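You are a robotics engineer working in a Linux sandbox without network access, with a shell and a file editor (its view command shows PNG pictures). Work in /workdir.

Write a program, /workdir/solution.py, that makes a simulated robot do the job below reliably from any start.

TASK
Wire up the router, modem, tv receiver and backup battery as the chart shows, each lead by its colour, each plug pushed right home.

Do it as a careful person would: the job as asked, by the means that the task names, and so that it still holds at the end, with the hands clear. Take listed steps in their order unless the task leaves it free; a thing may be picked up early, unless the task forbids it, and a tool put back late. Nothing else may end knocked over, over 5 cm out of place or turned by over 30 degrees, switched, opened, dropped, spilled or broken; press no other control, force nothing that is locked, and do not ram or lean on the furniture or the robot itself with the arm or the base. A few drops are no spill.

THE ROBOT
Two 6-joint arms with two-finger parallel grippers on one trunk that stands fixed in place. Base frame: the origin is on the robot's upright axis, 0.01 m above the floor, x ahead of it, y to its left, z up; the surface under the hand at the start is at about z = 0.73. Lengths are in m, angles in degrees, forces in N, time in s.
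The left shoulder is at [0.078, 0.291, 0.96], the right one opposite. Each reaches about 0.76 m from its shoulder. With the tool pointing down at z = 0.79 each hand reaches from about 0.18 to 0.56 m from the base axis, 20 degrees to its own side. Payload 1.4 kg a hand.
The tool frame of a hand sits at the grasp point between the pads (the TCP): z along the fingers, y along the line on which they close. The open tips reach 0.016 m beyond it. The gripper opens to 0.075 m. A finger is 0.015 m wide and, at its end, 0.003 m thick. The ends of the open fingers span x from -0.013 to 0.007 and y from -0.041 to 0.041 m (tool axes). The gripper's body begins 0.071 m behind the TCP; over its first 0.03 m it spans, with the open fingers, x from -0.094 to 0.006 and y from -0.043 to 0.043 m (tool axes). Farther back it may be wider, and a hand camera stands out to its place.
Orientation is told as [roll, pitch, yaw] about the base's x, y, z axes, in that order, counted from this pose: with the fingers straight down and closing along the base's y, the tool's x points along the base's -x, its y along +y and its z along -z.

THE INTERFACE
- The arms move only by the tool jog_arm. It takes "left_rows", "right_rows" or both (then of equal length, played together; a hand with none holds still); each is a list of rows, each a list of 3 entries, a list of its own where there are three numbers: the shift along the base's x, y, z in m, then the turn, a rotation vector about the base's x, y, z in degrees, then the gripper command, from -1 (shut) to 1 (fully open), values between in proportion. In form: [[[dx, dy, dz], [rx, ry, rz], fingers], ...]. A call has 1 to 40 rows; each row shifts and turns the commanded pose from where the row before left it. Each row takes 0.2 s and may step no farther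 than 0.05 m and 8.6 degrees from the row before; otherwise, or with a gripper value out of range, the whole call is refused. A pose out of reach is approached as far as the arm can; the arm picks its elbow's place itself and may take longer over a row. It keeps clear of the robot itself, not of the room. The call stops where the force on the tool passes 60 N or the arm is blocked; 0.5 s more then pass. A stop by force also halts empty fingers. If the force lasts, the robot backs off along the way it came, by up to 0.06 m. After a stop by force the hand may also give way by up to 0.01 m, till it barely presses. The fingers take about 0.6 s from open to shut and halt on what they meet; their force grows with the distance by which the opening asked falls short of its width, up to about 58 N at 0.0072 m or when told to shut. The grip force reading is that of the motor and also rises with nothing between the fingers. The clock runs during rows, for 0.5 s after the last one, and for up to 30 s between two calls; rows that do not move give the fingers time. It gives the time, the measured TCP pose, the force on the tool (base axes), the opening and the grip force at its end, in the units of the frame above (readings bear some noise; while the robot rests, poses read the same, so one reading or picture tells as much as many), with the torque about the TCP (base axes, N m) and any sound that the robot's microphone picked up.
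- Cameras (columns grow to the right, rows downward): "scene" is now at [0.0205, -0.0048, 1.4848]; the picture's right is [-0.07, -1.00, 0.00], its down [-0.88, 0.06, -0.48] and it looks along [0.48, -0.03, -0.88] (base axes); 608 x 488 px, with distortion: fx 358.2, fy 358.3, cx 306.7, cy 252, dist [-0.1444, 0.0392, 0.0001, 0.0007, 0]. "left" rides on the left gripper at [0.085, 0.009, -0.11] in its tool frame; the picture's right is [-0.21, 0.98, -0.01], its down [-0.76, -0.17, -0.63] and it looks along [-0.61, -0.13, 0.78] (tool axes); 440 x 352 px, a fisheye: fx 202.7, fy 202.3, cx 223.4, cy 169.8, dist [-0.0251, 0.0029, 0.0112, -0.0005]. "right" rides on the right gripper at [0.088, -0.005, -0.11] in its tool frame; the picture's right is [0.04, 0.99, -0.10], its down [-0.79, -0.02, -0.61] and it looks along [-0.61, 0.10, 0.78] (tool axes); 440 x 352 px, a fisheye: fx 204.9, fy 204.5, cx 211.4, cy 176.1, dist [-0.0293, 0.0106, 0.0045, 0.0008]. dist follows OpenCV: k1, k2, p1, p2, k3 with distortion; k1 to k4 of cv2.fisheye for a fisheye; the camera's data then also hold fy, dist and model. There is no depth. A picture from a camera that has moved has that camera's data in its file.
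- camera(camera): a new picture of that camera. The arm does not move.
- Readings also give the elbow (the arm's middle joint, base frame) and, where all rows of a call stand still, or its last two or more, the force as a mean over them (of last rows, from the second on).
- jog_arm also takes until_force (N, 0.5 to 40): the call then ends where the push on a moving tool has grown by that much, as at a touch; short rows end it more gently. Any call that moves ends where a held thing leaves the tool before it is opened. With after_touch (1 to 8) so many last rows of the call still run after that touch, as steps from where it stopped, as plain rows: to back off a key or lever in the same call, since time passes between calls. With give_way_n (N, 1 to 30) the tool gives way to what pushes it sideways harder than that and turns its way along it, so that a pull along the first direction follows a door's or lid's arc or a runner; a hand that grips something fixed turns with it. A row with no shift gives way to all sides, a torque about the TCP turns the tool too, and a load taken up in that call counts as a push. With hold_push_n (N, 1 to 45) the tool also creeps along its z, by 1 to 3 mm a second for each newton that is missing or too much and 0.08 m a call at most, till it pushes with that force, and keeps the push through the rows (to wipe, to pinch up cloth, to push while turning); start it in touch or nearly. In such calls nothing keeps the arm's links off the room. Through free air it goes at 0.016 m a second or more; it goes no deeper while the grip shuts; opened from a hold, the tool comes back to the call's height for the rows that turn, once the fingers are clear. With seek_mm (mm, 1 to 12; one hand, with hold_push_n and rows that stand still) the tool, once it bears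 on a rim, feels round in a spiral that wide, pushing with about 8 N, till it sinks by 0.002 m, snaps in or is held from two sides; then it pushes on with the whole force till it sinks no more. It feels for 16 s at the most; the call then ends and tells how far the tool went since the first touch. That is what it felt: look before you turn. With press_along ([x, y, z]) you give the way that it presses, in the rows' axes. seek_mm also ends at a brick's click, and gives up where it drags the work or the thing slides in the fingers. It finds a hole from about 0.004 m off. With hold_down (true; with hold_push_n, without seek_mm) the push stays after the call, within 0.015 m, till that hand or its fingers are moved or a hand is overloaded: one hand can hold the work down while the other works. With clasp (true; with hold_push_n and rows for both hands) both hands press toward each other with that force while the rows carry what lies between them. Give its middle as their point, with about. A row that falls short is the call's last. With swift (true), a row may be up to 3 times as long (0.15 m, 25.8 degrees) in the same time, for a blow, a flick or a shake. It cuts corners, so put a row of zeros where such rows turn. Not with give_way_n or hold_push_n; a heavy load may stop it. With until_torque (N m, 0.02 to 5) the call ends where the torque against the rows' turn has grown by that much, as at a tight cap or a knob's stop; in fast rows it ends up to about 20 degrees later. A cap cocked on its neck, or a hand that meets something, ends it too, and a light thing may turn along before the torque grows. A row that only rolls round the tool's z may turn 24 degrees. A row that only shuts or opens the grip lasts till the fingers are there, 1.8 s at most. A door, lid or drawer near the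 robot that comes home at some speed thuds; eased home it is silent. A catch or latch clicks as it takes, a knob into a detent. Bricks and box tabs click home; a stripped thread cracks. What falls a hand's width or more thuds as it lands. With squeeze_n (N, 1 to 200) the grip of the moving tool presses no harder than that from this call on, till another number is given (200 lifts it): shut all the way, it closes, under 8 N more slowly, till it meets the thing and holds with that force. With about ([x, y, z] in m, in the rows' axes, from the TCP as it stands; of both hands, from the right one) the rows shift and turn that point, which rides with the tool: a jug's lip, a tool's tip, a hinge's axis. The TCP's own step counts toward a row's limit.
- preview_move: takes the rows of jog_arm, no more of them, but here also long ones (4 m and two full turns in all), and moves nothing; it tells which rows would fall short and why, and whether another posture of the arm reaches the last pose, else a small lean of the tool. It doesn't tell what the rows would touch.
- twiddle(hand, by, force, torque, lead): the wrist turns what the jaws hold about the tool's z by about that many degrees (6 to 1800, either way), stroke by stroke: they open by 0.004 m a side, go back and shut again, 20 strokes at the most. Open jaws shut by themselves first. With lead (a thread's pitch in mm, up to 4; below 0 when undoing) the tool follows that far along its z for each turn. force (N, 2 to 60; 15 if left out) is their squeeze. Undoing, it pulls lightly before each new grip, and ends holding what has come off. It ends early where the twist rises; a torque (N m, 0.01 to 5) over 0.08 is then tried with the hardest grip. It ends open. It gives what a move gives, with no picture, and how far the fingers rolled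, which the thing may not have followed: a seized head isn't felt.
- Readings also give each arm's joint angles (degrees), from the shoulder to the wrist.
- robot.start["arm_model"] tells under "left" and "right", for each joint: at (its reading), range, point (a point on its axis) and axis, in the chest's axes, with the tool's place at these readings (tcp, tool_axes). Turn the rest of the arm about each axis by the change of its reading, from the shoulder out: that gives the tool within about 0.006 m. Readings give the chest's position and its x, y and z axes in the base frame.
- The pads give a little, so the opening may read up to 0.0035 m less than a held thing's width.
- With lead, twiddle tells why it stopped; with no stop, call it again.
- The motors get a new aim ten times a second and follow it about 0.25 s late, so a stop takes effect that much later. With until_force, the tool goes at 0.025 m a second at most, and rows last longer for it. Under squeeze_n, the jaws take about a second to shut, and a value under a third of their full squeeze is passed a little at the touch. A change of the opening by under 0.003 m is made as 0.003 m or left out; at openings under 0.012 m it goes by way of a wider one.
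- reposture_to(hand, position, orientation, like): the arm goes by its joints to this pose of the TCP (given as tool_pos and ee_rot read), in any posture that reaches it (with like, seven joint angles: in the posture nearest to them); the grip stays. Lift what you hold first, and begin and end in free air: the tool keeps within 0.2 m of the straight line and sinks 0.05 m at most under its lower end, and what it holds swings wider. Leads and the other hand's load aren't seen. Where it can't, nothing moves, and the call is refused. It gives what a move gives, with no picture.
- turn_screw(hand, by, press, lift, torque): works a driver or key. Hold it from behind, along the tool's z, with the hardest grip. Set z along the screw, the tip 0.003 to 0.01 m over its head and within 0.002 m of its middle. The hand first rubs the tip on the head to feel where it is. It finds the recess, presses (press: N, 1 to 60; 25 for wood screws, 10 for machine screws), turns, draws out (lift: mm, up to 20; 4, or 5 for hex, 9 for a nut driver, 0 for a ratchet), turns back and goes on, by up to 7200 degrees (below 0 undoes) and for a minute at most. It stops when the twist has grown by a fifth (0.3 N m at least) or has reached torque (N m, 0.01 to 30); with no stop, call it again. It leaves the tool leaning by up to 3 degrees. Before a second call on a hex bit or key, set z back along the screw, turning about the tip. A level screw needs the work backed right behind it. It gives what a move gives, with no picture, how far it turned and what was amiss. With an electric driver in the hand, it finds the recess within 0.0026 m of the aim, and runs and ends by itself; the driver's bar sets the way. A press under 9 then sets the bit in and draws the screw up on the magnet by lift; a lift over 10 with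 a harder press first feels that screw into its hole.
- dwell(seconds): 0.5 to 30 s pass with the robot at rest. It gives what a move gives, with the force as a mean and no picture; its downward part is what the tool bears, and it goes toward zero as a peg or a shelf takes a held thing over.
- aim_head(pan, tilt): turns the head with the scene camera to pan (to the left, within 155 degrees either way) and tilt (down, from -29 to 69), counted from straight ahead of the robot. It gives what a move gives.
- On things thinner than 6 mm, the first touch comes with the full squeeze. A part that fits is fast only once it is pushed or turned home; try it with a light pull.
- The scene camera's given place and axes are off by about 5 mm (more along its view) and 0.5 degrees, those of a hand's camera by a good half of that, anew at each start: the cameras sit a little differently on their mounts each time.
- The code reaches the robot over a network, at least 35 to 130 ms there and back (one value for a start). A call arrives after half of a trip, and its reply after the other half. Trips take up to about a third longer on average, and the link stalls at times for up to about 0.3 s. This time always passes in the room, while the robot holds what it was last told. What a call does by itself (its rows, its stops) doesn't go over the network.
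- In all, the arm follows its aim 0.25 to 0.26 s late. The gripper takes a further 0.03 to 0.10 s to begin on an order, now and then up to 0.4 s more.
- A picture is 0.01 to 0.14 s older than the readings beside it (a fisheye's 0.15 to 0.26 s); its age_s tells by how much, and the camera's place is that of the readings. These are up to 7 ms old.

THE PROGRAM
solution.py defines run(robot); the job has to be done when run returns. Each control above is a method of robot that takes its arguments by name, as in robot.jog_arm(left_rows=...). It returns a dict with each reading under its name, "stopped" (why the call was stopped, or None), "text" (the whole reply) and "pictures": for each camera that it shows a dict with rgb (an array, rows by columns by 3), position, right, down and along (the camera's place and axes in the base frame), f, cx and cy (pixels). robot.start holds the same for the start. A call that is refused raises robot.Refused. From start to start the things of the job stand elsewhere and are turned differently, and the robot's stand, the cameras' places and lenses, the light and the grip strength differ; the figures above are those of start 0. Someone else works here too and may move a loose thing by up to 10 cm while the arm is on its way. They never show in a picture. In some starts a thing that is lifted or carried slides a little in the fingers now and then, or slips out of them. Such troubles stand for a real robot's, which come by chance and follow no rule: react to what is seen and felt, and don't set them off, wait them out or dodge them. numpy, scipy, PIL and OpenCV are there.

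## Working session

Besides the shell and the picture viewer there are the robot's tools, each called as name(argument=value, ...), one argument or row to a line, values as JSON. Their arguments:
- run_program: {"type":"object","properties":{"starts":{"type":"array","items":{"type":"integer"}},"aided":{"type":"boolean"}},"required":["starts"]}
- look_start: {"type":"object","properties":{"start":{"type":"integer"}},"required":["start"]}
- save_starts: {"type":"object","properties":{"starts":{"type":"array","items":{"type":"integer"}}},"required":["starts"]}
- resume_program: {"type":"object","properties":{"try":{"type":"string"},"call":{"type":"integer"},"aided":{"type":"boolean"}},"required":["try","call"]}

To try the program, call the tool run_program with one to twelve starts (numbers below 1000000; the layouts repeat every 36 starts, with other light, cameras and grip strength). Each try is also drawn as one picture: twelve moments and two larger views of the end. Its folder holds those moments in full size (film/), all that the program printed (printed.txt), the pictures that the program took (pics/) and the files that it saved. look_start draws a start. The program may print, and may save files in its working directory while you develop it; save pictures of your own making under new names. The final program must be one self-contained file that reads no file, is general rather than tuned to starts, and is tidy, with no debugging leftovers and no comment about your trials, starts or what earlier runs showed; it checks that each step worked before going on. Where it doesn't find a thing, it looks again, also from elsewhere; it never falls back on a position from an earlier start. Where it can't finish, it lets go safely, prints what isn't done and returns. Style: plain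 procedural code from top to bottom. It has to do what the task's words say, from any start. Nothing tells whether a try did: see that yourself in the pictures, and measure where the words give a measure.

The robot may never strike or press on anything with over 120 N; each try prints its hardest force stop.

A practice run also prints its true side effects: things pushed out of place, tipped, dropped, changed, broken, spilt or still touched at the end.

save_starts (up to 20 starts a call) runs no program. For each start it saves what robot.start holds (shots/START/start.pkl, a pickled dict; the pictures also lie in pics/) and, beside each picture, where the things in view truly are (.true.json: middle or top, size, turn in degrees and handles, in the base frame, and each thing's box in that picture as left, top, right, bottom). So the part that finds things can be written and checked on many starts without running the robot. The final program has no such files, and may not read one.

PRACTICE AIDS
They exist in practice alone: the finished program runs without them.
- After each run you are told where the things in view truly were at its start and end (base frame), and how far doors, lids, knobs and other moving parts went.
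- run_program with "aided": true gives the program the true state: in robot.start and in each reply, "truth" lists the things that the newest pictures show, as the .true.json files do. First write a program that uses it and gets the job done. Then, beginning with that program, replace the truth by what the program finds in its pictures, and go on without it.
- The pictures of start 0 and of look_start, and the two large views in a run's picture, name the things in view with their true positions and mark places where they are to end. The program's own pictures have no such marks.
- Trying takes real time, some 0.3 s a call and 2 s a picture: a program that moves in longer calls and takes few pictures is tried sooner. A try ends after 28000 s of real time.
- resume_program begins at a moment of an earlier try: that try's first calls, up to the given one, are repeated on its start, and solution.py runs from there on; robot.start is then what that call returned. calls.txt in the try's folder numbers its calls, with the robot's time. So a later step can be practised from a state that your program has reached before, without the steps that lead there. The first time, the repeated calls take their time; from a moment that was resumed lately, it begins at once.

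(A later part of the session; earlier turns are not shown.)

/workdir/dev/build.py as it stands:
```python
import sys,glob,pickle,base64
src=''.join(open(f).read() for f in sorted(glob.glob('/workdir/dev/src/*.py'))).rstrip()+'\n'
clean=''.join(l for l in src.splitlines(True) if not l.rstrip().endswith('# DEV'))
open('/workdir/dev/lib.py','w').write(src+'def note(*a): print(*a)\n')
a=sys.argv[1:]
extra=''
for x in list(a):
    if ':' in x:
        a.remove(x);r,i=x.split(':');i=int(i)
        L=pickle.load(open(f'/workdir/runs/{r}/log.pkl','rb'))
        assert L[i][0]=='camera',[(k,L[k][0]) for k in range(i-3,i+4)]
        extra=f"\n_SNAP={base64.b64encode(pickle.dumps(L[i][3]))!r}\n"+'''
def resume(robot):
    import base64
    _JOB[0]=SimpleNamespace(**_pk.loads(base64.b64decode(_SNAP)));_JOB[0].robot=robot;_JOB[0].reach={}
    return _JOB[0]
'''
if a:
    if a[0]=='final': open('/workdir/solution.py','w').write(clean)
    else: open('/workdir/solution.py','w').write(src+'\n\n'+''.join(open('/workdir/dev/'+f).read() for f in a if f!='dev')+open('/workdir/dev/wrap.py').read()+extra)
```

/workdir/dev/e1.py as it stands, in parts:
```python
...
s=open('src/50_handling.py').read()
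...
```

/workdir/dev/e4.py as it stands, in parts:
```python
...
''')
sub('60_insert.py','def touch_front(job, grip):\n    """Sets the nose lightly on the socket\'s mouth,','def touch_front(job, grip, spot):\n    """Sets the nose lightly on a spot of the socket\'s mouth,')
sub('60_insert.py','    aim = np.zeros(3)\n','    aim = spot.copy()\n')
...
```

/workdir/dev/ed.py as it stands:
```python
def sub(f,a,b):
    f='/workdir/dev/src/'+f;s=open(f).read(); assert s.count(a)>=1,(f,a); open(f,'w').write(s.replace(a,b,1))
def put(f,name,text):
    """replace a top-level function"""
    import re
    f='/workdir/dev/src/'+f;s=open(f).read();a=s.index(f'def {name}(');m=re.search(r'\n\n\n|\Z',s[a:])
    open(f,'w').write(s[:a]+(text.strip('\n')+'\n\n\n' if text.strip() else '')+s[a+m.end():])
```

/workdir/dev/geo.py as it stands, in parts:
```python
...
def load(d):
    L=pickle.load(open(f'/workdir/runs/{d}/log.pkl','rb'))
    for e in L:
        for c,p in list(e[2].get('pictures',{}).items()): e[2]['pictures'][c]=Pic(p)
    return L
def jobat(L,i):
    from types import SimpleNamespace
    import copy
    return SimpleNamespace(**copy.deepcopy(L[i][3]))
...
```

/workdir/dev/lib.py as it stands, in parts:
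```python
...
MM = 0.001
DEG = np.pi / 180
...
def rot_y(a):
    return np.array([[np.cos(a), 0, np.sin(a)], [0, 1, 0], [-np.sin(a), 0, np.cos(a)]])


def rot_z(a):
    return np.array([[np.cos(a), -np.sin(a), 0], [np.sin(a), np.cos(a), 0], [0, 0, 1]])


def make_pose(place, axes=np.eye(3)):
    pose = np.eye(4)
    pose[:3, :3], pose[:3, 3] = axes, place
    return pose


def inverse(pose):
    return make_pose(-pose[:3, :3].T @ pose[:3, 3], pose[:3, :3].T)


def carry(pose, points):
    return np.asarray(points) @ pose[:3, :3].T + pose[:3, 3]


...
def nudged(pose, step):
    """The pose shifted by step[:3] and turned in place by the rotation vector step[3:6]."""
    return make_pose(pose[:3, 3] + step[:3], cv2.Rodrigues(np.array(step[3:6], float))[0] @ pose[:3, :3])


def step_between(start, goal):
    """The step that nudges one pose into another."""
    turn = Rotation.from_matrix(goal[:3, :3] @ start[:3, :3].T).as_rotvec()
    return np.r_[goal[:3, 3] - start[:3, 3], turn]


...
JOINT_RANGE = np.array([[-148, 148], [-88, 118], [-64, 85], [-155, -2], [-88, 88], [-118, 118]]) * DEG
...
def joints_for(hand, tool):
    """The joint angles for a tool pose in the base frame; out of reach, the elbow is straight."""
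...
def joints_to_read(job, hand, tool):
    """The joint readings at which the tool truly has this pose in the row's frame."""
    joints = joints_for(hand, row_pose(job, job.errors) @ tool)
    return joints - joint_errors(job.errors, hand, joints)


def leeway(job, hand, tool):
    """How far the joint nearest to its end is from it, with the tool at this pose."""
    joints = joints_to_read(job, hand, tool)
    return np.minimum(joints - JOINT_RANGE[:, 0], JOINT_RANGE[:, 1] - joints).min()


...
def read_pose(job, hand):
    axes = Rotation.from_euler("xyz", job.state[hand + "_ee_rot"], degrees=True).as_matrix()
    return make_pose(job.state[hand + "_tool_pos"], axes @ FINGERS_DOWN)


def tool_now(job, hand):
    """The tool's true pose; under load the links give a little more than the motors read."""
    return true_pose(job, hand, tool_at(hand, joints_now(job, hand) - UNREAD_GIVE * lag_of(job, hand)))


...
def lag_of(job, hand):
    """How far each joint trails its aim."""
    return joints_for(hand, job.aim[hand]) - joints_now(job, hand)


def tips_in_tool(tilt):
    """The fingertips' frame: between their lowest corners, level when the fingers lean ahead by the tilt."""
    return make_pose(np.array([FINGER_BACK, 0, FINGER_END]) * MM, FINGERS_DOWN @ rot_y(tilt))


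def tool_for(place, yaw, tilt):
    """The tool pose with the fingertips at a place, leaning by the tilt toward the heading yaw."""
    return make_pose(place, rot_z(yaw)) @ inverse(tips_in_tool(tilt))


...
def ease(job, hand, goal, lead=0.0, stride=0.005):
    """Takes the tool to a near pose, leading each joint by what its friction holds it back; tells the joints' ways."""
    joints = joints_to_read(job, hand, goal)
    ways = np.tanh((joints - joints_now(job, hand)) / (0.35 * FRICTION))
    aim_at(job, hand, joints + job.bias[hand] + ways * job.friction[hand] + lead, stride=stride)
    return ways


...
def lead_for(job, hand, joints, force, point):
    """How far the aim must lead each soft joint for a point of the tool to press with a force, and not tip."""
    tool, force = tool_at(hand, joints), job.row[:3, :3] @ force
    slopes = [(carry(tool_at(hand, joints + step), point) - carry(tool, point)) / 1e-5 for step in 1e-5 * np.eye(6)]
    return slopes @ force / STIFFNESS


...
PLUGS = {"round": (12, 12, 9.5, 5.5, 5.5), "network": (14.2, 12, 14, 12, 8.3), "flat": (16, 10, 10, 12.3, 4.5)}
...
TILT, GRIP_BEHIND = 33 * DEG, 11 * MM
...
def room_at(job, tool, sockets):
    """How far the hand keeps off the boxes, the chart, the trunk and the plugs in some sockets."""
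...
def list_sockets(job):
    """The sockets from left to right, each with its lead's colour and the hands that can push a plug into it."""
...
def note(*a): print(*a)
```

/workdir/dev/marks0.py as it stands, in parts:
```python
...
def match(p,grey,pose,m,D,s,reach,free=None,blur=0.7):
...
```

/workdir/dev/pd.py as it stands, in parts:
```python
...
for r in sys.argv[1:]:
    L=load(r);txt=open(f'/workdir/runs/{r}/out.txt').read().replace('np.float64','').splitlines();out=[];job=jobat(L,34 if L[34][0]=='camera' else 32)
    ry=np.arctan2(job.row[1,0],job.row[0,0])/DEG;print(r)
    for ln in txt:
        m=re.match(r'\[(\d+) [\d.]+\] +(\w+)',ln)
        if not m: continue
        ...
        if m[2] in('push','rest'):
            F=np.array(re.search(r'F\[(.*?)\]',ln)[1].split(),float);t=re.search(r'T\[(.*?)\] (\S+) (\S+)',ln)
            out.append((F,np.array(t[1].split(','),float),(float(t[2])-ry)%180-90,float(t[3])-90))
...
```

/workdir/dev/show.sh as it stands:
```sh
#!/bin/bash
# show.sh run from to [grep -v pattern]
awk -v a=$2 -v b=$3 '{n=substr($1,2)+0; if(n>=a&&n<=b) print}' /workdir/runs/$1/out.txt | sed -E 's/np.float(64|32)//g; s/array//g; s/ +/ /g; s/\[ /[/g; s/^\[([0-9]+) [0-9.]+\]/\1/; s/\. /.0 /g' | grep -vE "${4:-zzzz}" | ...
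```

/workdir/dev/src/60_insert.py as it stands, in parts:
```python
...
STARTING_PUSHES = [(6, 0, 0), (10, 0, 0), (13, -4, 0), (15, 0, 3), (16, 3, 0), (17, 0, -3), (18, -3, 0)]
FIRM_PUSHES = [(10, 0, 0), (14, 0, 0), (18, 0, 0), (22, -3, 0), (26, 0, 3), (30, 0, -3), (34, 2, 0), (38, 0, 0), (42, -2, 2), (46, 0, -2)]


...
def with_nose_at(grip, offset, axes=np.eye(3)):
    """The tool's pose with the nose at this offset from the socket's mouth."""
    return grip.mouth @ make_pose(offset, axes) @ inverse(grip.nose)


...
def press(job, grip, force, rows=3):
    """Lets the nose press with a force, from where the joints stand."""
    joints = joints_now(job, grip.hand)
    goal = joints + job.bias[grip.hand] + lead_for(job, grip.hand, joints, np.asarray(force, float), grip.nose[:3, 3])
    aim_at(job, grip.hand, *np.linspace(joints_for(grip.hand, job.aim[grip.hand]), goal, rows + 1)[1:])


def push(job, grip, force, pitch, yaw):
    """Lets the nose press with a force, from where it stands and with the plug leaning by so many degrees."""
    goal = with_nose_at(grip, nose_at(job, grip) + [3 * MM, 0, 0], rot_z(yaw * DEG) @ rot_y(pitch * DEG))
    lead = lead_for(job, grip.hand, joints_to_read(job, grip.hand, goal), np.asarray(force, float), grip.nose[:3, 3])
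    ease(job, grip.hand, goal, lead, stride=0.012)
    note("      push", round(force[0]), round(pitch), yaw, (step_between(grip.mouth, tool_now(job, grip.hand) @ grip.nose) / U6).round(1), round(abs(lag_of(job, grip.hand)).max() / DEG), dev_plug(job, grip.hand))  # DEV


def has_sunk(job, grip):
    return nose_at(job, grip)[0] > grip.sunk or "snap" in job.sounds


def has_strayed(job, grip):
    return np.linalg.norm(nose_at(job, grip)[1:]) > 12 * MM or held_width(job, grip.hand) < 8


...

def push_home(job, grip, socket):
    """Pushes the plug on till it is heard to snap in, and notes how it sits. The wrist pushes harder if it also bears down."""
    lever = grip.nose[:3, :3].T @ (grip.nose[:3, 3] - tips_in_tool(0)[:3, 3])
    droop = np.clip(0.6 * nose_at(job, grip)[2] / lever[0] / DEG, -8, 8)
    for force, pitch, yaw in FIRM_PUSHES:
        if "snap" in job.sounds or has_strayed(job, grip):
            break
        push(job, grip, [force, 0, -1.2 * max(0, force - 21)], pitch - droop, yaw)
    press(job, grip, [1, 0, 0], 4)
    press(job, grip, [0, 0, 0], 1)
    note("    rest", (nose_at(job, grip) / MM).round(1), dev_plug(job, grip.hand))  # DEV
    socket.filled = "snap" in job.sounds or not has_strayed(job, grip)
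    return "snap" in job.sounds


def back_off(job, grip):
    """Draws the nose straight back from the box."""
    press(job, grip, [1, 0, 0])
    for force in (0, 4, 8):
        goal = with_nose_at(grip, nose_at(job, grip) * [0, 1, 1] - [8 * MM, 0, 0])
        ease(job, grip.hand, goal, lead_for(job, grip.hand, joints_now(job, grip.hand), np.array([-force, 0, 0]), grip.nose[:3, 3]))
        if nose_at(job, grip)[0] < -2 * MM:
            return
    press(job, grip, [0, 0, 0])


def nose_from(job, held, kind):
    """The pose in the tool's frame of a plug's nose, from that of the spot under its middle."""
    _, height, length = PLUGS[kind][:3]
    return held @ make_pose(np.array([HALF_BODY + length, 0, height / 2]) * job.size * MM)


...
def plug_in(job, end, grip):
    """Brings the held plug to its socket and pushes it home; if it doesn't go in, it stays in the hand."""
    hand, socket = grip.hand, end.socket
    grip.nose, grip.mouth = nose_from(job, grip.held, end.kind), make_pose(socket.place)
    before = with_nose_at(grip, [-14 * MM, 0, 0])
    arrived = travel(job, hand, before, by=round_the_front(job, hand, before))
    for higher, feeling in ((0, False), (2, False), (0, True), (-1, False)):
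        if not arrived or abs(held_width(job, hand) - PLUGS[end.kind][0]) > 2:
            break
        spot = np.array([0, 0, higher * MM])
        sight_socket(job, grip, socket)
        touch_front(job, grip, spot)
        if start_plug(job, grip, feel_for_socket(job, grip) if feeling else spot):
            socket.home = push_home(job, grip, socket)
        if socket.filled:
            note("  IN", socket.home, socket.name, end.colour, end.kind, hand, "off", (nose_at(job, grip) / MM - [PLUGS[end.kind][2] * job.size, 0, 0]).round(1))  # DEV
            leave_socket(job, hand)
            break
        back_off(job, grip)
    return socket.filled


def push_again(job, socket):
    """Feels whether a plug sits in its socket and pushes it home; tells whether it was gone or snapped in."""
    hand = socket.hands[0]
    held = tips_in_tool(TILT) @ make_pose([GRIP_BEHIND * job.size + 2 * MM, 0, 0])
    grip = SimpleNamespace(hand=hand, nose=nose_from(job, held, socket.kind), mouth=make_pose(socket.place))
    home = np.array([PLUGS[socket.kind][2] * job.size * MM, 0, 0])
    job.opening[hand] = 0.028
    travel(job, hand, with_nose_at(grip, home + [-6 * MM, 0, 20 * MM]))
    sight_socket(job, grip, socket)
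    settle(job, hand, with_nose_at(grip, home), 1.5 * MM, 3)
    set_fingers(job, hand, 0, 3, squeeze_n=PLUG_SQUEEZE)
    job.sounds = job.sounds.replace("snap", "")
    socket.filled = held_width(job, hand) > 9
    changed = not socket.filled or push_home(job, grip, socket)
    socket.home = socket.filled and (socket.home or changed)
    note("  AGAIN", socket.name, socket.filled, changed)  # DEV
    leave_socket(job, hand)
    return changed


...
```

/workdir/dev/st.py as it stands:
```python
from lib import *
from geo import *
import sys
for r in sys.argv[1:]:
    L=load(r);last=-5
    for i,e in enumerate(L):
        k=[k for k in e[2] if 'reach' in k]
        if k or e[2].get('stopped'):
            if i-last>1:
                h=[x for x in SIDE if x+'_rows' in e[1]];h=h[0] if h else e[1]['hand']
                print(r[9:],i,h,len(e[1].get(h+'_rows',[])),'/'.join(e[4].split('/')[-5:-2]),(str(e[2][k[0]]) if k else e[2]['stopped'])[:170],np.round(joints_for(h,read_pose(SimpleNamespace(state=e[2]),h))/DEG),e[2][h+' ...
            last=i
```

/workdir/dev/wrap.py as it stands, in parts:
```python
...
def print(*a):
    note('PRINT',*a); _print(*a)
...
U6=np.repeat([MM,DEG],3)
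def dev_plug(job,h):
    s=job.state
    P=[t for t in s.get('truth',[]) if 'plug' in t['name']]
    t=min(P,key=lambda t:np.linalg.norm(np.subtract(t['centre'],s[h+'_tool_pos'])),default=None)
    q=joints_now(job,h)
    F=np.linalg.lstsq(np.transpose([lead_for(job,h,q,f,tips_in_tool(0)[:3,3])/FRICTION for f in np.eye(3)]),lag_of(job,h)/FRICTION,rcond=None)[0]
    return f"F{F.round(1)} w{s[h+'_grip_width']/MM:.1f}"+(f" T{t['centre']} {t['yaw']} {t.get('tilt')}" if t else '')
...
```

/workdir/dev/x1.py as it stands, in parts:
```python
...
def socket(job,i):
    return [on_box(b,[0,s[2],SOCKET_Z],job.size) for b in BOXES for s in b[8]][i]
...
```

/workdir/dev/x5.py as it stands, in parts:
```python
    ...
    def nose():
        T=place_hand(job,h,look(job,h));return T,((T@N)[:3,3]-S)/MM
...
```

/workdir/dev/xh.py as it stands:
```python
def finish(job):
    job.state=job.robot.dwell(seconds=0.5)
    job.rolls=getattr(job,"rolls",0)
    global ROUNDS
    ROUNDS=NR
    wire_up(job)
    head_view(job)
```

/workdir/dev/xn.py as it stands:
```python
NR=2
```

```bash
cd /workdir/dev; export OMP_NUM_THREADS=1; cat > pe.py <<'E'
from lib import *
from geo import *
import sys,re
D=[]
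for r in sys.argv[1:]:
    L=load(r);txt=open(f'/workdir/runs/{r}/out.txt').read().replace('np.float64','').splitlines();out=[];job=jobat(L,34 if L[34][0]=='camera' else 32)
    ry=np.arctan2(job.row[1,0],job.row[0,0])/DEG
    for ln in txt:
        m=re.match(r'\[(\d+) [\d.]+\] +(\w+)',ln)
        if not m: continue
        if m[2]=='sight': out=[]
        if m[2]=='push':
            a=ln.split('push')[1].split()
            F=np.array(re.search(r'F\[(.*?)\]',ln)[1].split(),float);t=re.search(r'T\[(.*?)\] (\S+) (\S+)',ln)
            e=np.array(re.search(r'\[(.*?)\]',ln.split('push')[1])[1].split(),float)
            lag=float(re.search(r'\] (\d+) F',ln)[1])
            out.append(dict(r=r,i=int(m[1]),f=float(a[0]),F=F,e=e,lag=lag,c=np.array(t[1].split(','),float),yaw=(float(t[2])-ry)%180-90,tilt=float(t[3])-90,tz=e[2]+35*np.sin(e[4]*DEG),ty=e[1]-35*np.sin(e[5]*DEG)))
        if m[2]=='IN':
            kind=[k for k in PLUGS if k in ln][0]
            for o in out: o['kind']=kind;o['d']=((o['c']-out[-1]['c'])@job.row[:3,0])/MM;o['hand']='left' if 'left' in ln else 'right'
            D.append([o for o in out if o['d']>-7])
pickle.dump(D,open('pe.pkl','wb'))
for kind in PLUGS:
    for lo,hi in((0,8),(8,12),(12,16),(16,20),(20,24),(24,50)):
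        A=np.array([[o['tilt'],o['tz'],o['e'][4],o['e'][2],o['tz']+24*np.sin(o['tilt']*DEG),o['tilt']+o['e'][4],o['lag']] for d in D for o in d if o['kind']==kind and lo<=o['f']<hi])
        if len(A): print(kind,lo,len(A),'tilt,tz,pitch,nz,tz_err,slip,lag',A.mean(0).round(1),A.std(0).round(1))
E
python3 pe.py 037_start4{5,6,7,8,9} 030_start{37,42,43,44}
```

```text
round 0 28 tilt,tz,pitch,nz,tz_err,slip,lag [ 0.7 -0.6  0.2 -0.8 -0.4  0.9  6.6] [1.2 0.5 0.2 0.5 0.6 1.2 1.5]
round 8 71 tilt,tz,pitch,nz,tz_err,slip,lag [ 0.2 -0.7  0.7 -1.1 -0.6  0.9 11.6] [1.7 0.9 1.2 1.5 1.2 1.5 1.7]
round 12 65 tilt,tz,pitch,nz,tz_err,slip,lag [ 1.8 -1.7 -0.8 -1.2 -0.9  1.  16.8] [3.  1.6 2.6 1.6 1.3 1.6 2.1]
round 16 34 tilt,tz,pitch,nz,tz_err,slip,lag [-0.2 -0.7  1.1 -1.3 -0.8  0.8 19.7] [2.2 1.  1.7 1.9 1.6 1.5 4.1]
round 20 25 tilt,tz,pitch,nz,tz_err,slip,lag [ 2.5 -2.2 -1.9 -1.  -1.1  0.6 22.9] [2.2 1.  1.8 2.  1.6 1.6 5.3]
round 24 14 tilt,tz,pitch,nz,tz_err,slip,lag [ 6.2 -4.2 -2.6 -2.6 -1.6  3.6 22.8] [3.9 2.5 4.1 4.  2.1 4.6 1.7]
network 0 12 tilt,tz,pitch,nz,tz_err,slip,lag [ 0.  -0.8 -0.4 -0.6 -0.8 -0.4  5.8] [1.  0.4 0.3 0.4 0.5 0.8 0.9]
network 8 44 tilt,tz,pitch,nz,tz_err,slip,lag [-0.6 -0.9  0.4 -1.1 -1.1 -0.2 11.4] [1.6 0.5 0.8 0.8 0.8 1.6 1.5]
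network 12 29 tilt,tz,pitch,nz,tz_err,slip,lag [-0.5 -1.2  0.3 -1.4 -1.4 -0.2 16.7] [2.2 1.  1.7 0.9 0.7 1.7 1.8]
network 16 16 tilt,tz,pitch,nz,tz_err,slip,lag [-1.7 -0.9  1.1 -1.6 -1.6 -0.6 22.1] [1.8 0.7 0.7 0.9 0.9 2.  0.9]
network 20 12 tilt,tz,pitch,nz,tz_err,slip,lag [ 1.2 -2.1 -2.2 -0.8 -1.6 -0.9 26.3] [1.4 0.9 0.8 1.2 1.1 2.  1. ]
network 24 1 tilt,tz,pitch,nz,tz_err,slip,lag [ 1.  -1.1  0.4 -1.3 -0.6  1.4 26. ] [0. 0. 0. 0. 0. 0. 0.]
flat 0 6 tilt,tz,pitch,nz,tz_err,slip,lag [-0.8 -0.3  0.2 -0.4 -0.7 -0.6  6. ] [1.2 0.2 0.1 0.2 0.4 1.2 0.8]
flat 8 16 tilt,tz,pitch,nz,tz_err,slip,lag [-1.2 -0.6  0.7 -1.  -1.  -0.5 10.6] [1.2 0.7 0.8 0.8 0.6 1.2 1.5]
flat 12 12 tilt,tz,pitch,nz,tz_err,slip,lag [-0.2 -1.2 -0.1 -1.2 -1.3 -0.3 15.8] [2.6 1.3 2.2 0.9 0.6 1.1 2.6]
flat 16 8 tilt,tz,pitch,nz,tz_err,slip,lag [-2.  -0.6  1.3 -1.4 -1.4 -0.7 19.1] [1.1 0.5 1.2 0.8 0.5 1.  2.5]
flat 20 5 tilt,tz,pitch,nz,tz_err,slip,lag [ 1.2 -2.1 -2.  -0.9 -1.6 -0.8 22.6] [0.7 0.7 0.9 1.1 0.6 1.3 1.6]
```

```bash
cd /workdir/dev; export OMP_NUM_THREADS=1; cat ed.py; cp -r src src037; python3 - <<'E'
import pickle,numpy as np
D=pickle.load(open('pe.pkl','rb'))
for d in D:
    if d and d[0]['kind']=='round' and len(d)>3:
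        print(d[0]['r'][-2:],d[0]['i'],d[0]['hand'][0],' '.join(f"{o['f']:.0f}:{o['tilt']:.0f}/{o['tz']+30*np.sin(o['tilt']*np.pi/180):.1f}" for o in d[:9]))
E
```

```text
def sub(f,a,b):
    f='/workdir/dev/src/'+f;s=open(f).read(); assert s.count(a)>=1,(f,a); open(f,'w').write(s.replace(a,b,1))
def put(f,name,text):
    """replace a top-level function"""
    import re
    f='/workdir/dev/src/'+f;s=open(f).read();a=s.index(f'def {name}(');m=re.search(r'\n\n\n|\Z',s[a:])
    open(f,'w').write(s[:a]+(text.strip('\n')+'\n\n\n' if text.strip() else '')+s[a+m.end():])
45 48 l 6:1/-0.1 10:0/-1.2 14:0/-0.7 18:0/-0.9 22:7/-0.2 26:6/-1.2 30:10/-0.3 34:10/-1.5 38:10/-5.2
45 140 l 6:0/-0.9 10:0/-1.3 13:4/-0.7 10:-1/-1.3 14:-1/-1.0 18:-1/-1.1 22:2/-1.5
45 439 r 6:0/-0.3 10:0/-1.5 13:4/-1.5 10:-2/-1.1 14:-2/-1.2 18:-2/-1.3 22:1/-1.7
45 466 r 6:1/1.2 10:1/1.3 13:5/0.6 10:1/-0.2 14:1/0.2 18:1/0.2 22:3/-0.7
46 60 l 6:0/-1.0 10:0/-0.8 14:-1/-1.1 18:-1/-1.7
46 89 l 10:0/-0.5 13:4/-0.5 10:0/-0.8 14:0/-0.3 18:0/-0.3 22:2/-0.5
46 245 l 6:1/-0.5 10:0/-1.0 10:-1/-1.2 14:0/-0.8 18:0/-0.8
46 309 l 10:1/-1.6 14:1/-2.2 18:1/-1.6 22:1/-2.1
47 62 l 13:5/-1.5 10:-2/-1.7 14:-2/-2.1 18:-2/-2.3 22:1/-2.1
47 86 l 6:0/-0.7 10:0/-1.3 13:5/-1.7 10:-1/-1.4 14:-2/-2.4 18:-2/-2.1 22:2/-2.1
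47 226 l 13:5/-1.6 15:0/-3.0 16:-3/-2.6 17:-2/-0.3 10:-1/-2.1 14:-1/-2.4 18:-1/-2.5 22:2/-0.2
47 372 r 13:4/-1.6 10:-1/-1.8 14:-1/-1.1 18:-1/-1.7 22:2/-1.7 26:0/-2.9
47 592 r 6:2/0.3 10:2/0.2 13:6/-0.2 10:1/-0.5 14:1/-0.5 18:1/-0.7 22:4/-0.1
48 51 r 10:0/-0.8 13:4/-1.7 10:-1/-1.4 14:-2/-1.8 18:-2/-1.9 22:2/-1.6
48 76 r 6:1/-0.2 10:0/-0.6 13:5/-0.9 10:0/-1.7 14:-1/-2.2 18:-1/-1.7 22:2/-1.7
48 133 l 10:1/-0.1 13:5/-0.7 10:0/-1.0 14:0/-0.9 18:0/-0.5 22:3/-0.4
48 291 r 13:5/-1.3 15:2/-1.0 10:-1/-0.7 14:-1/-0.8 18:-1/-1.5 22:2/-1.2
48 318 r 13:1/-2.2 10:-3/-2.5 14:-3/-2.5 18:-3/-2.6 22:-1/-2.8 26:-2/-3.3
49 301 r 10:8/8.2 14:8/7.6 18:8/8.2 22:10/6.3 26:8/4.8 30:7/0.9 34:8/-0.2 38:8/-0.9 42:10/0.3
49 379 r 6:-1/-0.8 10:-1/-1.8 10:-2/-2.2 14:-1/-1.7
37 195 l 6:1/-0.9 10:1/-1.7 13:4/-0.8 10:-1/-0.5
37 354 r 6:1/-0.8 10:1/-0.7 10:-1/-0.8 14:-1/-1.2
42 74 l 10:0/-0.3 13:4/-0.2 10:0/-0.3 14:0/-0.3 18:0/-0.1 22:2/-1.0
42 103 l 10:0/0.7 13:4/-0.0 10:1/-0.1 14:1/0.5 18:0/-0.6 22:4/0.2 26:2/-1.0 30:2/-1.1
42 175 l 6:0/-0.7 10:0/-0.7 13:4/0.2 15:0/-0.5 10:-1/-0.1 14:-1/0.1 18:-1/-0.2
42 465 l 6:2/0.4 10:2/0.0 13:7/-0.0 10:1/-0.2 14:1/-0.9 18:1/-1.2 22:5/0.1
43 64 r 10:1/-0.4 13:5/-0.2 10:1/-0.4 14:1/-0.6 18:1/-0.3 22:3/-0.7
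43 91 l 6:0/-0.6 10:0/-0.1 10:0/-0.7 14:0/-0.9
43 209 l 6:-2/-0.6 10:-2/-0.7 10:-2/-0.9 14:-2/-0.9 18:-2/-1.2 22:1/-0.9
43 318 r 6:0/-0.7 10:1/-0.8 10:-1/-1.3 14:-1/-1.6 18:0/-1.1
43 342 r 6:4/1.1 10:4/0.8 10:2/0.5 14:2/0.6 18:3/1.2
44 65 r 6:0/-0.0 10:0/-0.5 10:-1/-1.1 14:-1/-1.3 18:-1/-1.1 22:1/-0.3
44 93 r 6:0/-0.2 10:0/-0.5 13:4/0.1 10:0/-1.0 14:0/-0.5 18:0/-1.0 22:2/-0.7
44 135 l 13:4/-3.0 10:-4/-2.9 14:-4/-2.5 18:-4/-3.0 22:0/-3.9
44 356 r 6:3/0.5 10:3/0.6 13:7/0.7 10:3/0.8 14:3/0.2 18:4/1.0
44 382 r 6:2/1.0 10:2/0.5 13:6/0.8 10:1/0.0 14:1/0.1 18:2/0.3
```

```bash
cd /workdir/dev; export OMP_NUM_THREADS=1; grep -n "SOCKET_Z" src/20_row.py | head -3; python3 - <<'E'
from lib import *
from geo import *
L=load('037_start45')
for i in (95,96,97,98,99):
    e=L[i][2];print(i,L[i][0],len(L[i][1]['right_rows']),np.sum([r[0] for r in L[i][1]['right_rows']],0),np.sum([r[1] for r in L[i][1]['right_rows']],0),e['right_tool_pos'],e['right_ee_rot'],e['clock'],e['stopped'],[ (k,e[k]) for k in e if not k.startswith(('left_','right_','chest','head','pictures','text','truth','clock','stopped'))])
    print('   aim before',L[i][3]['aim']['right'][:3,3],joints_for('right',L[i][3]['aim']['right'])/DEG)
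E
```

```text
19:SOCKET_Z, LABEL_Z = 28, 46.8
59:            marks.append(SimpleNamespace(offset=[0, y, SOCKET_Z], drawing=draw_mark(kind, *MOUTHS[kind], shade, 4), **front))
95 jog_arm 2 [-0.0022 -0.0106 -0.0146] [-0.5804 -0.6815 -1.2802] [0.4812, -0.0175, 0.7788] [-0.7, -33.8, -2.1] 147.6 stopped in row 2 (right hand): the arm was blocked (hand on something outside); the commanded pose is now the measured one [("right joints allow a turn about the tool's z of", [80.0, -160.0]), ('stops so far', '2, the hardest at 67 N')]
   aim before [ 0.6241 -0.0539  0.854 ] [ 29.8356  49.3695  -6.5818 -99.4864 -32.069  -34.6012]
96 jog_arm 13 [ 0.132  -0.0592  0.0445] [  6.3115 -29.7346 -15.048 ] [0.4908, -0.0221, 0.7733] [1.3, -37.9, -3.1] 150.9 None [("right joints allow a turn about the tool's z of", [80.0, -150.0]), ('stops so far', '2, the hardest at 67 N')]
   aim before [ 0.4812 -0.0175  0.7788] [ 38.1091  47.6591  -2.8184 -71.4861 -21.6192 -35.244 ]
97 jog_arm 2 [ 0.0171 -0.0016 -0.0136] [ 3.4228 -0.3894 -4.0783] [0.4823, -0.0178, 0.7739] [3.1, -34.4, -4.9] 152.5 None [("right joints allow a turn about the tool's z of", [80.0, -160.0]), ('stops so far', '2, the hardest at 67 N')]
   aim before [ 0.6132 -0.0767  0.8233] [  29.0541   50.1431    0.2087 -106.7487  -33.967   -32.1701]
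98 jog_arm 8 [-0.1413  0.063  -0.0316] [-5.3389 27.1631 19.7374] [0.4032, 0.0505, 0.7588] [2.4, -18.6, 10.3] 154.8 None [("right joints allow a turn about the tool's z of", [80.0, -160.0]), ('stops so far', '2, the hardest at 67 N')]
   aim before [ 0.6303 -0.0784  0.8097] [  28.1575   54.7835   -5.6287 -104.7029  -35.0277  -37.1649]
99 jog_arm 4 [-0.086   0.0673 -0.019 ] [-1.9994 17.1204 15.3198] [0.3365, 0.1107, 0.7587] [3.2, -4.2, 25.5] 156.2 None [("right joints allow a turn about the tool's z of", [90.0, -150.0]), ('stops so far', '2, the hardest at 67 N')]
   aim before [ 0.489  -0.0154  0.7781] [ 37.2461  46.886    0.048  -77.2267 -20.2076 -36.1752]
```

```bash
cd /workdir/dev; export OMP_NUM_THREADS=1; python3 - <<'E'
from lib import *
from geo import *
L=load('037_start45')
for i in (96,97,98):
    print(i,[l for l in L[i][2]['text'].splitlines() if not l.startswith(('left','chest','head','truth'))])
E
python3 st.py 037_start4{5,6,7,8,9} 030_start{37,42,43,44} | cut -c1-400
```

```text
96 ['clock: 150.9', 'right_tool_pos: [0.4908, -0.0221, 0.7733]', 'right_ee_rot: [1.3, -37.9, -3.1]', 'right_ft_force: [-42.0, 2.1, 27.4]', 'right_ft_torque: [0.31, -0.95, -0.38]', 'right_grip_width: 0.0103', 'right_finger_force: 53.3', 'right_joint angles: [37.4, 46.9, 0.0, 92.1, 9.5, 112.5, 33.7]', 'right_elbow: [0.2288, -0.1709, 1.14]', "right joints allow a turn about the tool's z of: [80.0, -150.0]", 'stops so far: 2, the hardest at 67 N']
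97 ['clock: 152.5', 'right_tool_pos: [0.4823, -0.0178, 0.7739]', 'right_ee_rot: [3.1, -34.4, -4.9]', 'right_ft_force: [-18.9, -7.4, 11.5]', 'right_ft_torque: [0.25, -0.86, 0.15]', 'right_grip_width: 0.0103', 'right_finger_force: 52.3', 'right_joint angles: [37.4, 46.9, 0.0, 90.6, 13.7, 109.9, 36.2]', 'right_elbow: [0.2288, -0.1709, 1.14]', "right joints allow a turn about the tool's z of: [80.0, -160.0]", 'stops so far: 2, the hardest at 67 N']
98 ['clock: 154.8', 'right_tool_pos: [0.4032, 0.0505, 0.7588]', 'right_ee_rot: [2.4, -18.6, 10.3]', 'right_ft_force: [2.6, -2.1, 6.8]', 'right_ft_torque: [-0.01, -0.15, 0.0]', 'right_grip_width: 0.0103', 'right_finger_force: 52.9', 'right_joint angles: [45.7, 53.5, 0.0, 77.6, 32.3, 98.7, 33.8]', 'right_elbow: [0.222, -0.1338, 1.1171]', "right joints allow a turn about the tool's z of: [80.0, -160.0]", 'stops so far: 2, the hardest at 67 N']
45 78 right 2 push_home/push/ease stopped in row 2 (right hand): the force on the tool passed its limit at 67 N (the readings are from after the stop); the commanded pose is now the measured one [ 37.  46.   2. -77. -19. -36.] [0.4813, -0.018, 0.7752]
45 95 right 2 push_home/push/ease stopped in row 2 (right hand): the arm was blocked (hand on something outside); the commanded pose is now the measured one [ 38.  48.  -3. -71. -22. -35.] [0.4812, -0.0175, 0.7788]
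45 101 right 6 push_again/leave_socket/move row 2 (row 2: the arm can't take that pose from this posture; short by 0.015 m and 3.0 degrees) [ 57.  83. -72. -13.   3. -24.] [0.3102, 0.1318, 0.7605]
47 229 left 4 start_plug/push/ease stopped in row 4 (left hand): the arm was blocked; the commanded pose is now the measured one [ -1.  43.   8. -80.  -3.  -4.] [0.5398, 0.2856, 0.7724]
47 233 left 4 push_home/push/ease stopped in row 4 (left hand): the arm was blocked; the commanded pose is now the measured one [ -2.  42.  12. -87.  -1.  -1.] [0.5436, 0.2837, 0.7696]
49 327 right 2 push_home/push/ease stopped in row 2 (right hand): the arm was blocked; the commanded pose is now the measured one [ 24.  41.   9. -78. -10. -24.] [0.4996, -0.117, 0.7769]
37 423 right 10 start_plug/push/ease stopped in row 10 (right hand): the arm was blocked; the commanded pose is now the measured one [ 31.  35.  26. -98.  -9. -16.] [0.459, -0.0804, 0.7748]
42 350 left 4 start_plug/push/ease stopped in row 4 (left hand): the arm was blocked; the commanded pose is now the measured one [  7.  32.  30. -92.  -4.  -5.] [0.4683, 0.3402, 0.7651]
42 394 left 3 start_plug/push/ease stopped in row 3 (left hand): the arm was blocked; the commanded pose is now the measured one [  5.  33.  30. -93.   1.   1.] [0.4722, 0.3372, 0.764]
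42 396 left 2 start_plug/push/ease stopped in row 2 (left hand): the arm was blocked; the commanded pose is now the measured one [  6.  32.  31. -93.  -3.  -5.] [0.4662, 0.3408, 0.7627]
42 409 left 4 start_plug/push/ease stopped in row 4 (left hand): the arm was blocked; the commanded pose is now the measured one [  5.  32.  32. -97.  -2.  -3.] [0.4695, 0.336, 0.7606]
44 140 left 8 plug_in/push_home/press stopped in row 1 (left hand): the arm was blocked; the commanded pose is now the measured one [-16.  31.  27. -87.   8.  12.] [0.4648, 0.2013, 0.7806]
```

```bash
cd /workdir/dev; export OMP_NUM_THREADS=1; cat > blk.py <<'E'
from lib import *
from geo import *
import sys
A=[]
for r in sys.argv[1:]:
    L=load(r)
    for i,e in enumerate(L):
        if e[0]=='jog_arm' and ('/push/' in e[4] or 'press' in e[4]):
            h='left' if 'left_rows' in e[1] else 'right';aim=e[3]['aim'][h];rows=e[1][h+'_rows'];n=len(rows)
            if e[2]['stopped']: n=int(e[2]['stopped'].split()[3])
            a0=aim
            for row in rows[:n]: aim=nudged(aim,np.r_[row[0],np.array(row[1])*DEG])
            job=SimpleNamespace(state=L[i-1][2] if e[2]['stopped'] else e[2])
            T=read_pose(job,h);lag=(joints_for(h,aim)-joints_for(h,T))/DEG;s=step_between(T,aim)
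            A.append((abs(lag[3]),r[-2:],i,n,len(rows),lag.round(1),round(np.linalg.norm(s[:3])/MM),round(np.linalg.norm(s[3:])/DEG,1),(e[2]['stopped'] or '')[28:60]))
A.sort(key=lambda a:-a[0])
for k,a in enumerate(A):
    if k<16 or a[-1]: print(*a[1:])
E
python3 blk.py 037_start4{5,6,7,8,9} 030_start{37,42,43,44}
```

```text
42 397 19 19 [ -1.7  -6.4   1.  -43.3  -2.6   2.5] 219 48.7 ): the arm was blocked; the comm
42 351 19 19 [ -0.8  -6.5   0.4 -42.7   4.6   2.9] 221 48.9 ): the arm was blocked; the comm
37 423 10 10 [ -1.2  -6.2   0.7 -37.1   6.7   4.4] 196 42.1 d): the arm was blocked; the com
49 329 15 15 [ -4.8   2.3  -1.5 -36.8 -16.7   3.3] 170 40.3 d): the arm was blocked; the com
49 328 15 15 [ -4.8   1.5  -2.8 -35.8 -14.8   0.9] 178 41.1 d): the arm was blocked; the com
47 233 4 4 [ -0.5  -4.1  -1.4 -34.9  -0.6   0.5] 191 40.3 : the arm was blocked; the comma
42 350 4 4 [ -0.   -5.3  -2.7 -32.3  -7.6  -4.3] 198 41.5 : the arm was blocked; the comma
49 330 15 15 [ -4.8   7.2  -8.3 -31.5 -19.   -1.8] 173 40.3 d): the force on the tool passed
47 229 4 4 [ -0.7  -5.5  -2.3 -31.4  -8.3  -3.2] 196 40.5 : the arm was blocked; the comma
45 95 2 2 [ -8.5   1.8  -0.4 -30.6  -9.5   0.9] 152 33.0 ): the arm was blocked (hand on 
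42 409 4 4 [  0.3  -3.9  -0.  -28.9   1.5   0.4] 151 32.9 : the arm was blocked; the comma
44 139 3 3 [  1.3  -3.1  -4.9 -28.9   4.3  -0.3] 186 37.3 
45 97 2 2 [ -9.2   7.9  -6.2 -28.4 -15.2  -1. ] 164 35.4 
47 569 4 4 [  0.3  -3.9  -4.9 -28.3   0.8  -0.5] 193 37.1 
49 327 2 2 [ -5.8   2.6  -7.5 -27.9  -8.6   2.6] 174 34.5 ): the arm was blocked; the comm
42 325 3 3 [  0.6  -3.1  -5.  -27.7   3.1  -0.2] 183 36.0 
44 140 1 8 [  1.2  -2.9  -4.2 -25.4   3.8  -0.3] 164 32.8 : the arm was blocked; the comma
42 396 2 2 [  0.7  -2.5  -5.8 -24.8  -1.1  -4.2] 173 33.6 : the arm was blocked; the comma
45 78 2 2 [ -8.3   8.4  -7.9 -23.9 -16.1  -2.9] 152 34.0 ): the force on the tool passed 
42 394 3 3 [ -1.8  -2.   -8.8 -17.6   1.3   3.6] 165 28.4 : the arm was blocked; the comma
```

```bash
cd /workdir/dev; export OMP_NUM_THREADS=1; python3 - <<'E'
from lib import *
from geo import *
L=load('037_start45');job=jobat(L,34);job.errors*=0
z=job.row[2,3]
for x in (0.44,0.5,0.55):
  for y,yaw in ((0,0),(0.17,14),(0.17,-14),(0,14)):
    job.row=make_pose([x,y,z],rot_z(yaw*DEG));S=list_sockets(job)
    o=[]
    for s in S:
        o.append('/'.join(f"{leeway(job,s.hands[0],tool_for(s.place-[0.02,0,0.015],0,t*DEG))/DEG:.0f}"+('!' if room_at(job,tool_for(s.place-[0.022,0,0.015],0,t*DEG),[])<0.004 else '') for t in (33,42)))
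    print(x,y,yaw,' '.join(o))
E
```

```text
0.44 0 0 40/30 42/33 51/42 58/50 67/59 67/59 58/50 51/42 42/33 39/30
0.44 0.17 14 29/20 28/19 32/23 37/28 44/36 57/50 64/56 62/54 73/56 70/53
0.44 0.17 -14 65/56 57/47 48/38 45/35 44/34 46/36 50/40 56/46 68/59 67/60
0.44 0 14 27/19 35/27 49/42 62/63 71/61 65/53 60/49 57/46 55/44 56/45
0.5 0 0 55/45 58/47 66/53 72/58 67/64 67/64 72/58 66/53 58/47 55/45
0.5 0.17 14 43/33 43/33 47/37 52/43 59/49 67/61 65/59 51/57 55/63 60/60
0.5 0.17 -14 66/63 73/57 65/50 61/48 60/46 61/47 64/50 69/54 68/62 63/55
0.5 0 14 41/32 48/40 63/54 64/57 62/55 68/58 72/55 70/53 69/52 71/53
0.55 0 0 68/51 70/53 69/58 61/63 52/64 52/64 61/63 69/58 70/53 68/51
0.55 0.17 14 56/45 56/45 61/49 66/53 73/58 61/63 49/60 31/45 35/53 41/57
0.55 0.17 -14 48/62 58/64 69/57 72/54 71/53 71/53 71/55 67/58 59/55 64/57
0.55 0 14 54/44 61/52 67/61 61/59 46/57 53/64 57/61 60/59 60/59 58/61
```

```bash
cd /workdir/dev; export OMP_NUM_THREADS=1; python3 - <<'E'
from ed import *
f='60_insert.py'
sub(f,'''FIRM_PUSHES = [(10, 0, 0), (14, 0, 0), (18, 0, 0), (22, -3, 0), (26, 0, 3), (30, 0, -3), (34, 2, 0), (38, 0, 0), (42, -2, 2), (46, 0, -2)]
''','''FIRM_PUSHES = [(10, 0, 0), (15, 0, 0), (18, -2, 0), (20, 0, 0), (21, 2, 0), (22, 0, 2), (23, -1, -2), (24, -3, 0),
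               (25, 1, 0), (25, 4, 0), (26, 7, 0), (27, 4, 2), (28, 2, -2), (30, -1, 0), (30, 3, 0)]

# How far the wrist's aim may lead it, and the height that a level plug seems to have while it is pushed.
WRIST_LEAD, SEEMING_HEIGHT = 27 * DEG, -1 * MM
''')
put(f,'push','''
def push(job, grip, force, pitch, yaw):
    """Lets the nose press with a force, the plug leaning by so many degrees. Where the wrist is too weak, the hand bears down too."""
    goal = with_nose_at(grip, nose_at(job, grip) + [3 * MM, 0, 0], rot_z(yaw * DEG) @ rot_y(pitch * DEG))
    joints = joints_to_read(job, grip.hand, goal)
    lead, relief = (lead_for(job, grip.hand, joints, part, grip.nose[:3, 3]) for part in (force, [0, 0, -1]))
    most = min(WRIST_LEAD, joints[3] - JOINT_RANGE[3, 0] - 2 * DEG)
    lead += relief * np.clip((-lead[3] - most) / relief[3], 0, grip.bears)
    ease(job, grip.hand, goal, lead * min(1, most / abs(lead[3])), stride=0.012)
    note("      push", round(force[0]), round(pitch), yaw, (step_between(grip.mouth, tool_now(job, grip.hand) @ grip.nose) / U6).round(1), round(abs(lag_of(job, grip.hand)).max() / DEG), dev_plug(job, grip.hand))  # DEV
''')
sub(f,'lead_for(job, grip.hand, joints, np.asarray(force, float), grip.nose[:3, 3])','lead_for(job, grip.hand, joints, force, grip.nose[:3, 3])')
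sub(f,'np.array([-force, 0, 0]), grip.nose','[-force, 0, 0], grip.nose')
put(f,'nose_at','''
def nose_at(job, grip, back=0.0):
    """Where the held plug's nose is, or a point so far back on its axis, from the socket's mouth."""
    return carry(inverse(grip.mouth) @ tool_now(job, grip.hand) @ grip.nose, [-back, 0, 0])
''')
put(f,'push_home','''
def push_home(job, grip, socket):
    """Pushes the plug on till it is heard to snap in, and notes how it sits. It may tip in the fingers, so they keep its rear level."""
    lever = grip.nose[:3, 0] @ (grip.nose[:3, 3] - tips_in_tool(0)[:3, 3])
    level = SEEMING_HEIGHT + 0.4 * (nose_at(job, grip)[2] - SEEMING_HEIGHT)
    for force, pitch, yaw in FIRM_PUSHES:
        if force > globals().get("DEVMAX", 99) and grip.bears < 5: break  # DEV
        if "snap" in job.sounds or has_strayed(job, grip):
            break
        tipped, sagging = (np.clip((level - nose_at(job, grip, back)[2]) / lever, -10 * DEG, 10 * DEG) for back in (0, lever))
        push(job, grip, [force, 0, force * sagging], pitch + tipped / DEG, yaw)
    press(job, grip, [1, 0, 0], 4)
    press(job, grip, [0, 0, 0], 1)
    note("    rest", (nose_at(job, grip) / MM).round(1), dev_plug(job, grip.hand))  # DEV
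    socket.filled = "snap" in job.sounds or not has_strayed(job, grip)
    return "snap" in job.sounds
''')
sub(f,'''    grip.nose, grip.mouth = nose_from(job, grip.held, end.kind), make_pose(socket.place)
''','''    grip.nose, grip.mouth, grip.bears = nose_from(job, grip.held, end.kind), make_pose(socket.place), 2.5
''')
sub(f,'((0, False), (2, False), (0, True), (-1, False))','((0, False), (-2.5, False), (2, False), (0, True))')
sub(f,'''    """Feels whether a plug sits in its socket and pushes it home; tells whether it was gone or snapped in."""
    hand = socket.hands[0]
    held = tips_in_tool(TILT) @ make_pose([GRIP_BEHIND * job.size + 2 * MM, 0, 0])
    grip = SimpleNamespace(hand=hand, nose=nose_from(job, held, socket.kind), mouth=make_pose(socket.place))
''','''    """Takes the plug in a socket by its whole length and pushes it home; tells whether it was gone or snapped in."""
    hand = socket.hands[0]
    spare = leeway(job, hand, tool_for(socket.place - [0.02, 0, 0.015], 0, TILT)) - WRIST_LEAD
    held = tips_in_tool(TILT + np.clip(spare, 0, 9 * DEG)) @ make_pose([7 * MM, 0, 9 * MM])
    grip = SimpleNamespace(hand=hand, nose=nose_from(job, held, socket.kind), mouth=make_pose(socket.place), bears=10)
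''')
sub(f,'home + [-6 * MM, 0, 20 * MM]','home + [-6 * MM, 0, 29 * MM]')
E
cat > xp.py <<'E'
DEVMAX=15
E
echo NR=1 > xn.py; python3 build.py dev xh.py xn.py 037_start45:34
```

```text
(no output)
```

resume_program(
  try="037_start45",
  call=34,
  aided=true,
)

```text
start 45: the program ran to its end; ended at 111 s after 35 calls; force stops 0; side effects: none; picture: runs/038_start45/film.png
truly, at the start (base frame, m): blue lead middle [0.393, 0.407, 0.745]; blue network plug middle [0.287, 0.46, 0.748], turned 43.0 degrees; blue network plug middle [0.376, 0.522, 0.748], turned 27.0 degrees; red lead middle [0.391, 0.368, 0.747]; red round plug middle [0.302, 0.241, 0.748], turned 89.0 degrees; red flat plug middle [0.373, 0.324, 0.747], turned 90.0 degrees; green lead middle [0.386, 0.105, 0.745]; green round plug middle [0.388, 0.217, 0.748], turned -12.0 degrees; green round plug middle [0.453, 0.198, 0.748], turned -29.0 degrees; black lead middle [0.54, -0.45, 0.745]; black round plug middle [0.419, -0.467, 0.748], turned 85.0 degrees; black round plug middle [0.476, -0.356, 0.748], turned 67.0 degrees; yellow lead middle [0.459, -0.269, 0.745]; yellow network plug middle [0.297, -0.27, 0.748], turned 109.0 degrees; yellow network plug middle [0.31, -0.211, 0.748], turned 81.0 degrees
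truly, at the end (base frame, m): blue lead middle [0.393, 0.407, 0.745]; blue network plug middle [0.287, 0.46, 0.748], turned 43.0 degrees; blue network plug middle [0.376, 0.522, 0.748], turned 27.0 degrees; red lead middle [0.391, 0.368, 0.747]; red round plug middle [0.302, 0.241, 0.748], turned 89.0 degrees; red flat plug middle [0.373, 0.324, 0.747], turned 90.0 degrees; green lead middle [0.353, 0.023, 0.75]; green round plug middle [0.392, 0.154, 0.748], turned -32.0 degrees; green round plug middle [0.483, -0.015, 0.769], turned -92.0 degrees; black lead middle [0.54, -0.45, 0.745]; black round plug middle [0.419, -0.467, 0.748], turned 85.0 degrees; black round plug middle [0.476, -0.356, 0.748], turned 67.0 degrees; yellow lead middle [0.459, -0.269, 0.745]; yellow network plug middle [0.297, -0.27, 0.748], turned 109.0 degrees; yellow network plug middle [0.31, -0.211, 0.748], turned 81.0 degrees
```

```bash
cd /workdir/dev; W=200 ./show.sh 038_start45 0 63
```

```text
2 NEXT green round [-38.0 132.] 61 0.77 L 85 to BACKUP BATTERY 9 V 0
2 grip ('left', 'FINAL')
4 see round [-38.8 129.0 ] 61 score 0.89 crowd 0.0
7 down: floor -0.9 miss [3.0 0.36 0.01] F[1.3 0.5 -4.3] w23.2 T[0.453, 0.198, 0.748] -29.0 90
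10 down: floor -0.8 miss [1.35 0.45 0.01] F[1.0 0.9 -4.1] w23.0 T[0.453, 0.198, 0.748] -29.0 90
11 shut: width 11.4 ahead 11.8 z -1.0 F[1.4 0.8 -4.5] w9.9 T[0.452, 0.199, 0.748] -29.0 90
14 sight [0.79 -0.44 1.44 -0.12 -0.37 0.2 ] nose [-11.84 -3.28 8.89] F[1.8 -0.6 -3.2] w9.9 T[0.459, -0.018, 0.778] -90.0 91
17 touch [3.4 0.9 0.4]
18 light [3.8 1.8 0.5]
19 push 6 0 0 [4.5 2.4 -0.2 0.1 0.2 -0.1] 7 F[6.3 -1.3 -1.9] w9.9 T[0.475, -0.015, 0.77] -90.0 91
20 push 10 0 0 [5.4 3.0 -0.6 -0.1 0.5 -0.1] 12 F[9.9 -2.5 -0.7] w9.9 T[0.476, -0.015, 0.77] -90.0 90
21 push 13 -4 0 [7.9 3.6 -0.7 0.4 -3.8 0.2] 17 F[11.3 -4.0 3.5] w9.9 T[0.478, -0.015, 0.767] -90.0 95
22 push 10 0 0 [7.2 3.6 -2.3 0.2 -0.2 -0.2] 9 F[10.1 0.1 -1.5] w9.9 T[0.478, -0.015, 0.769] -91.0 91
23 push 15 3 0 [8.3 5.1 -2.7 0.7 2.2 0.0 ] 14 F[14.8 -0.5 -2.0 ] w9.9 T[0.479, -0.015, 0.77] -90.0 89
24 push 18 1 0 [8.9 5.8 -2.1 0.5 1.6 0.0 ] 19 F[17.5 -0.4 0.4] w9.9 T[0.479, -0.015, 0.769] -91.0 90
25 push 20 2 0 [9.1 6.5 -3.0 0.0 2.4 -0.2] 19 F[19.4 0.1 -1.5] w9.9 T[0.479, -0.015, 0.77] -91.0 89
26 push 21 6 0 [9.1 6.7 -3.5 0.3 5.6 -0.2] 21 F[20.3 -0.2 -1.8] w9.9 T[0.48, -0.015, 0.771] -91.0 86
27 push 22 5 2 [9.5 6.8 -3.0 -0.1 5.2 1.5] 22 F[21.5 -0.1 -1.9] w9.9 T[0.48, -0.015, 0.771] -89.0 86
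28 heard snap
28 push 23 3 -2 [13.5 6.4 -2.9 -0.2 2.7 -1.2] 23 F[20.8 0.2 1.6] w9.9 T[0.483, -0.015, 0.769] -92.0 90
30 rest [12.0 -0.6 -2.1] F[0.3 0.0 -0.1] w9.9 T[0.483, -0.015, 0.769] -92.0 90
30 IN True BACKUP BATTERY 9 V green round left off [3.0 -0.6 -2.1]
```

```bash
cd /workdir/dev; python3 build.py dev xh.py xn.py xp.py 037_start45:34
```

```text
(no output)
```

resume_program(
  try="037_start45",
  call=34,
  aided=true,
)

```text
start 45: the program ran to its end; ended at 132 s after 45 calls; force stops 0; side effects: none; picture: runs/039_start45/film.png
truly, at the start (base frame, m): blue lead middle [0.393, 0.407, 0.745]; blue network plug middle [0.287, 0.46, 0.748], turned 43.0 degrees; blue network plug middle [0.376, 0.522, 0.748], turned 27.0 degrees; red lead middle [0.391, 0.368, 0.747]; red round plug middle [0.302, 0.241, 0.748], turned 89.0 degrees; red flat plug middle [0.373, 0.324, 0.747], turned 90.0 degrees; green lead middle [0.386, 0.105, 0.745]; green round plug middle [0.388, 0.217, 0.748], turned -12.0 degrees; green round plug middle [0.453, 0.198, 0.748], turned -29.0 degrees; black lead middle [0.54, -0.45, 0.745]; black round plug middle [0.419, -0.467, 0.748], turned 85.0 degrees; black round plug middle [0.476, -0.356, 0.748], turned 67.0 degrees; yellow lead middle [0.459, -0.269, 0.745]; yellow network plug middle [0.297, -0.27, 0.748], turned 109.0 degrees; yellow network plug middle [0.31, -0.211, 0.748], turned 81.0 degrees
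truly, at the end (base frame, m): blue lead middle [0.393, 0.407, 0.745]; blue network plug middle [0.287, 0.46, 0.748], turned 43.0 degrees; blue network plug middle [0.376, 0.522, 0.748], turned 27.0 degrees; red lead middle [0.391, 0.368, 0.747]; red round plug middle [0.302, 0.241, 0.748], turned 89.0 degrees; red flat plug middle [0.373, 0.324, 0.747], turned 90.0 degrees; green lead middle [0.355, 0.022, 0.75]; green round plug middle [0.4, 0.15, 0.748], turned -33.0 degrees; green round plug middle [0.483, -0.015, 0.77], turned -89.0 degrees; black lead middle [0.54, -0.45, 0.745]; black round plug middle [0.419, -0.467, 0.748], turned 85.0 degrees; black round plug middle [0.476, -0.356, 0.748], turned 67.0 degrees; yellow lead middle [0.459, -0.269, 0.745]; yellow network plug middle [0.297, -0.27, 0.748], turned 109.0 degrees; yellow network plug middle [0.31, -0.211, 0.748], turned 81.0 degrees
```

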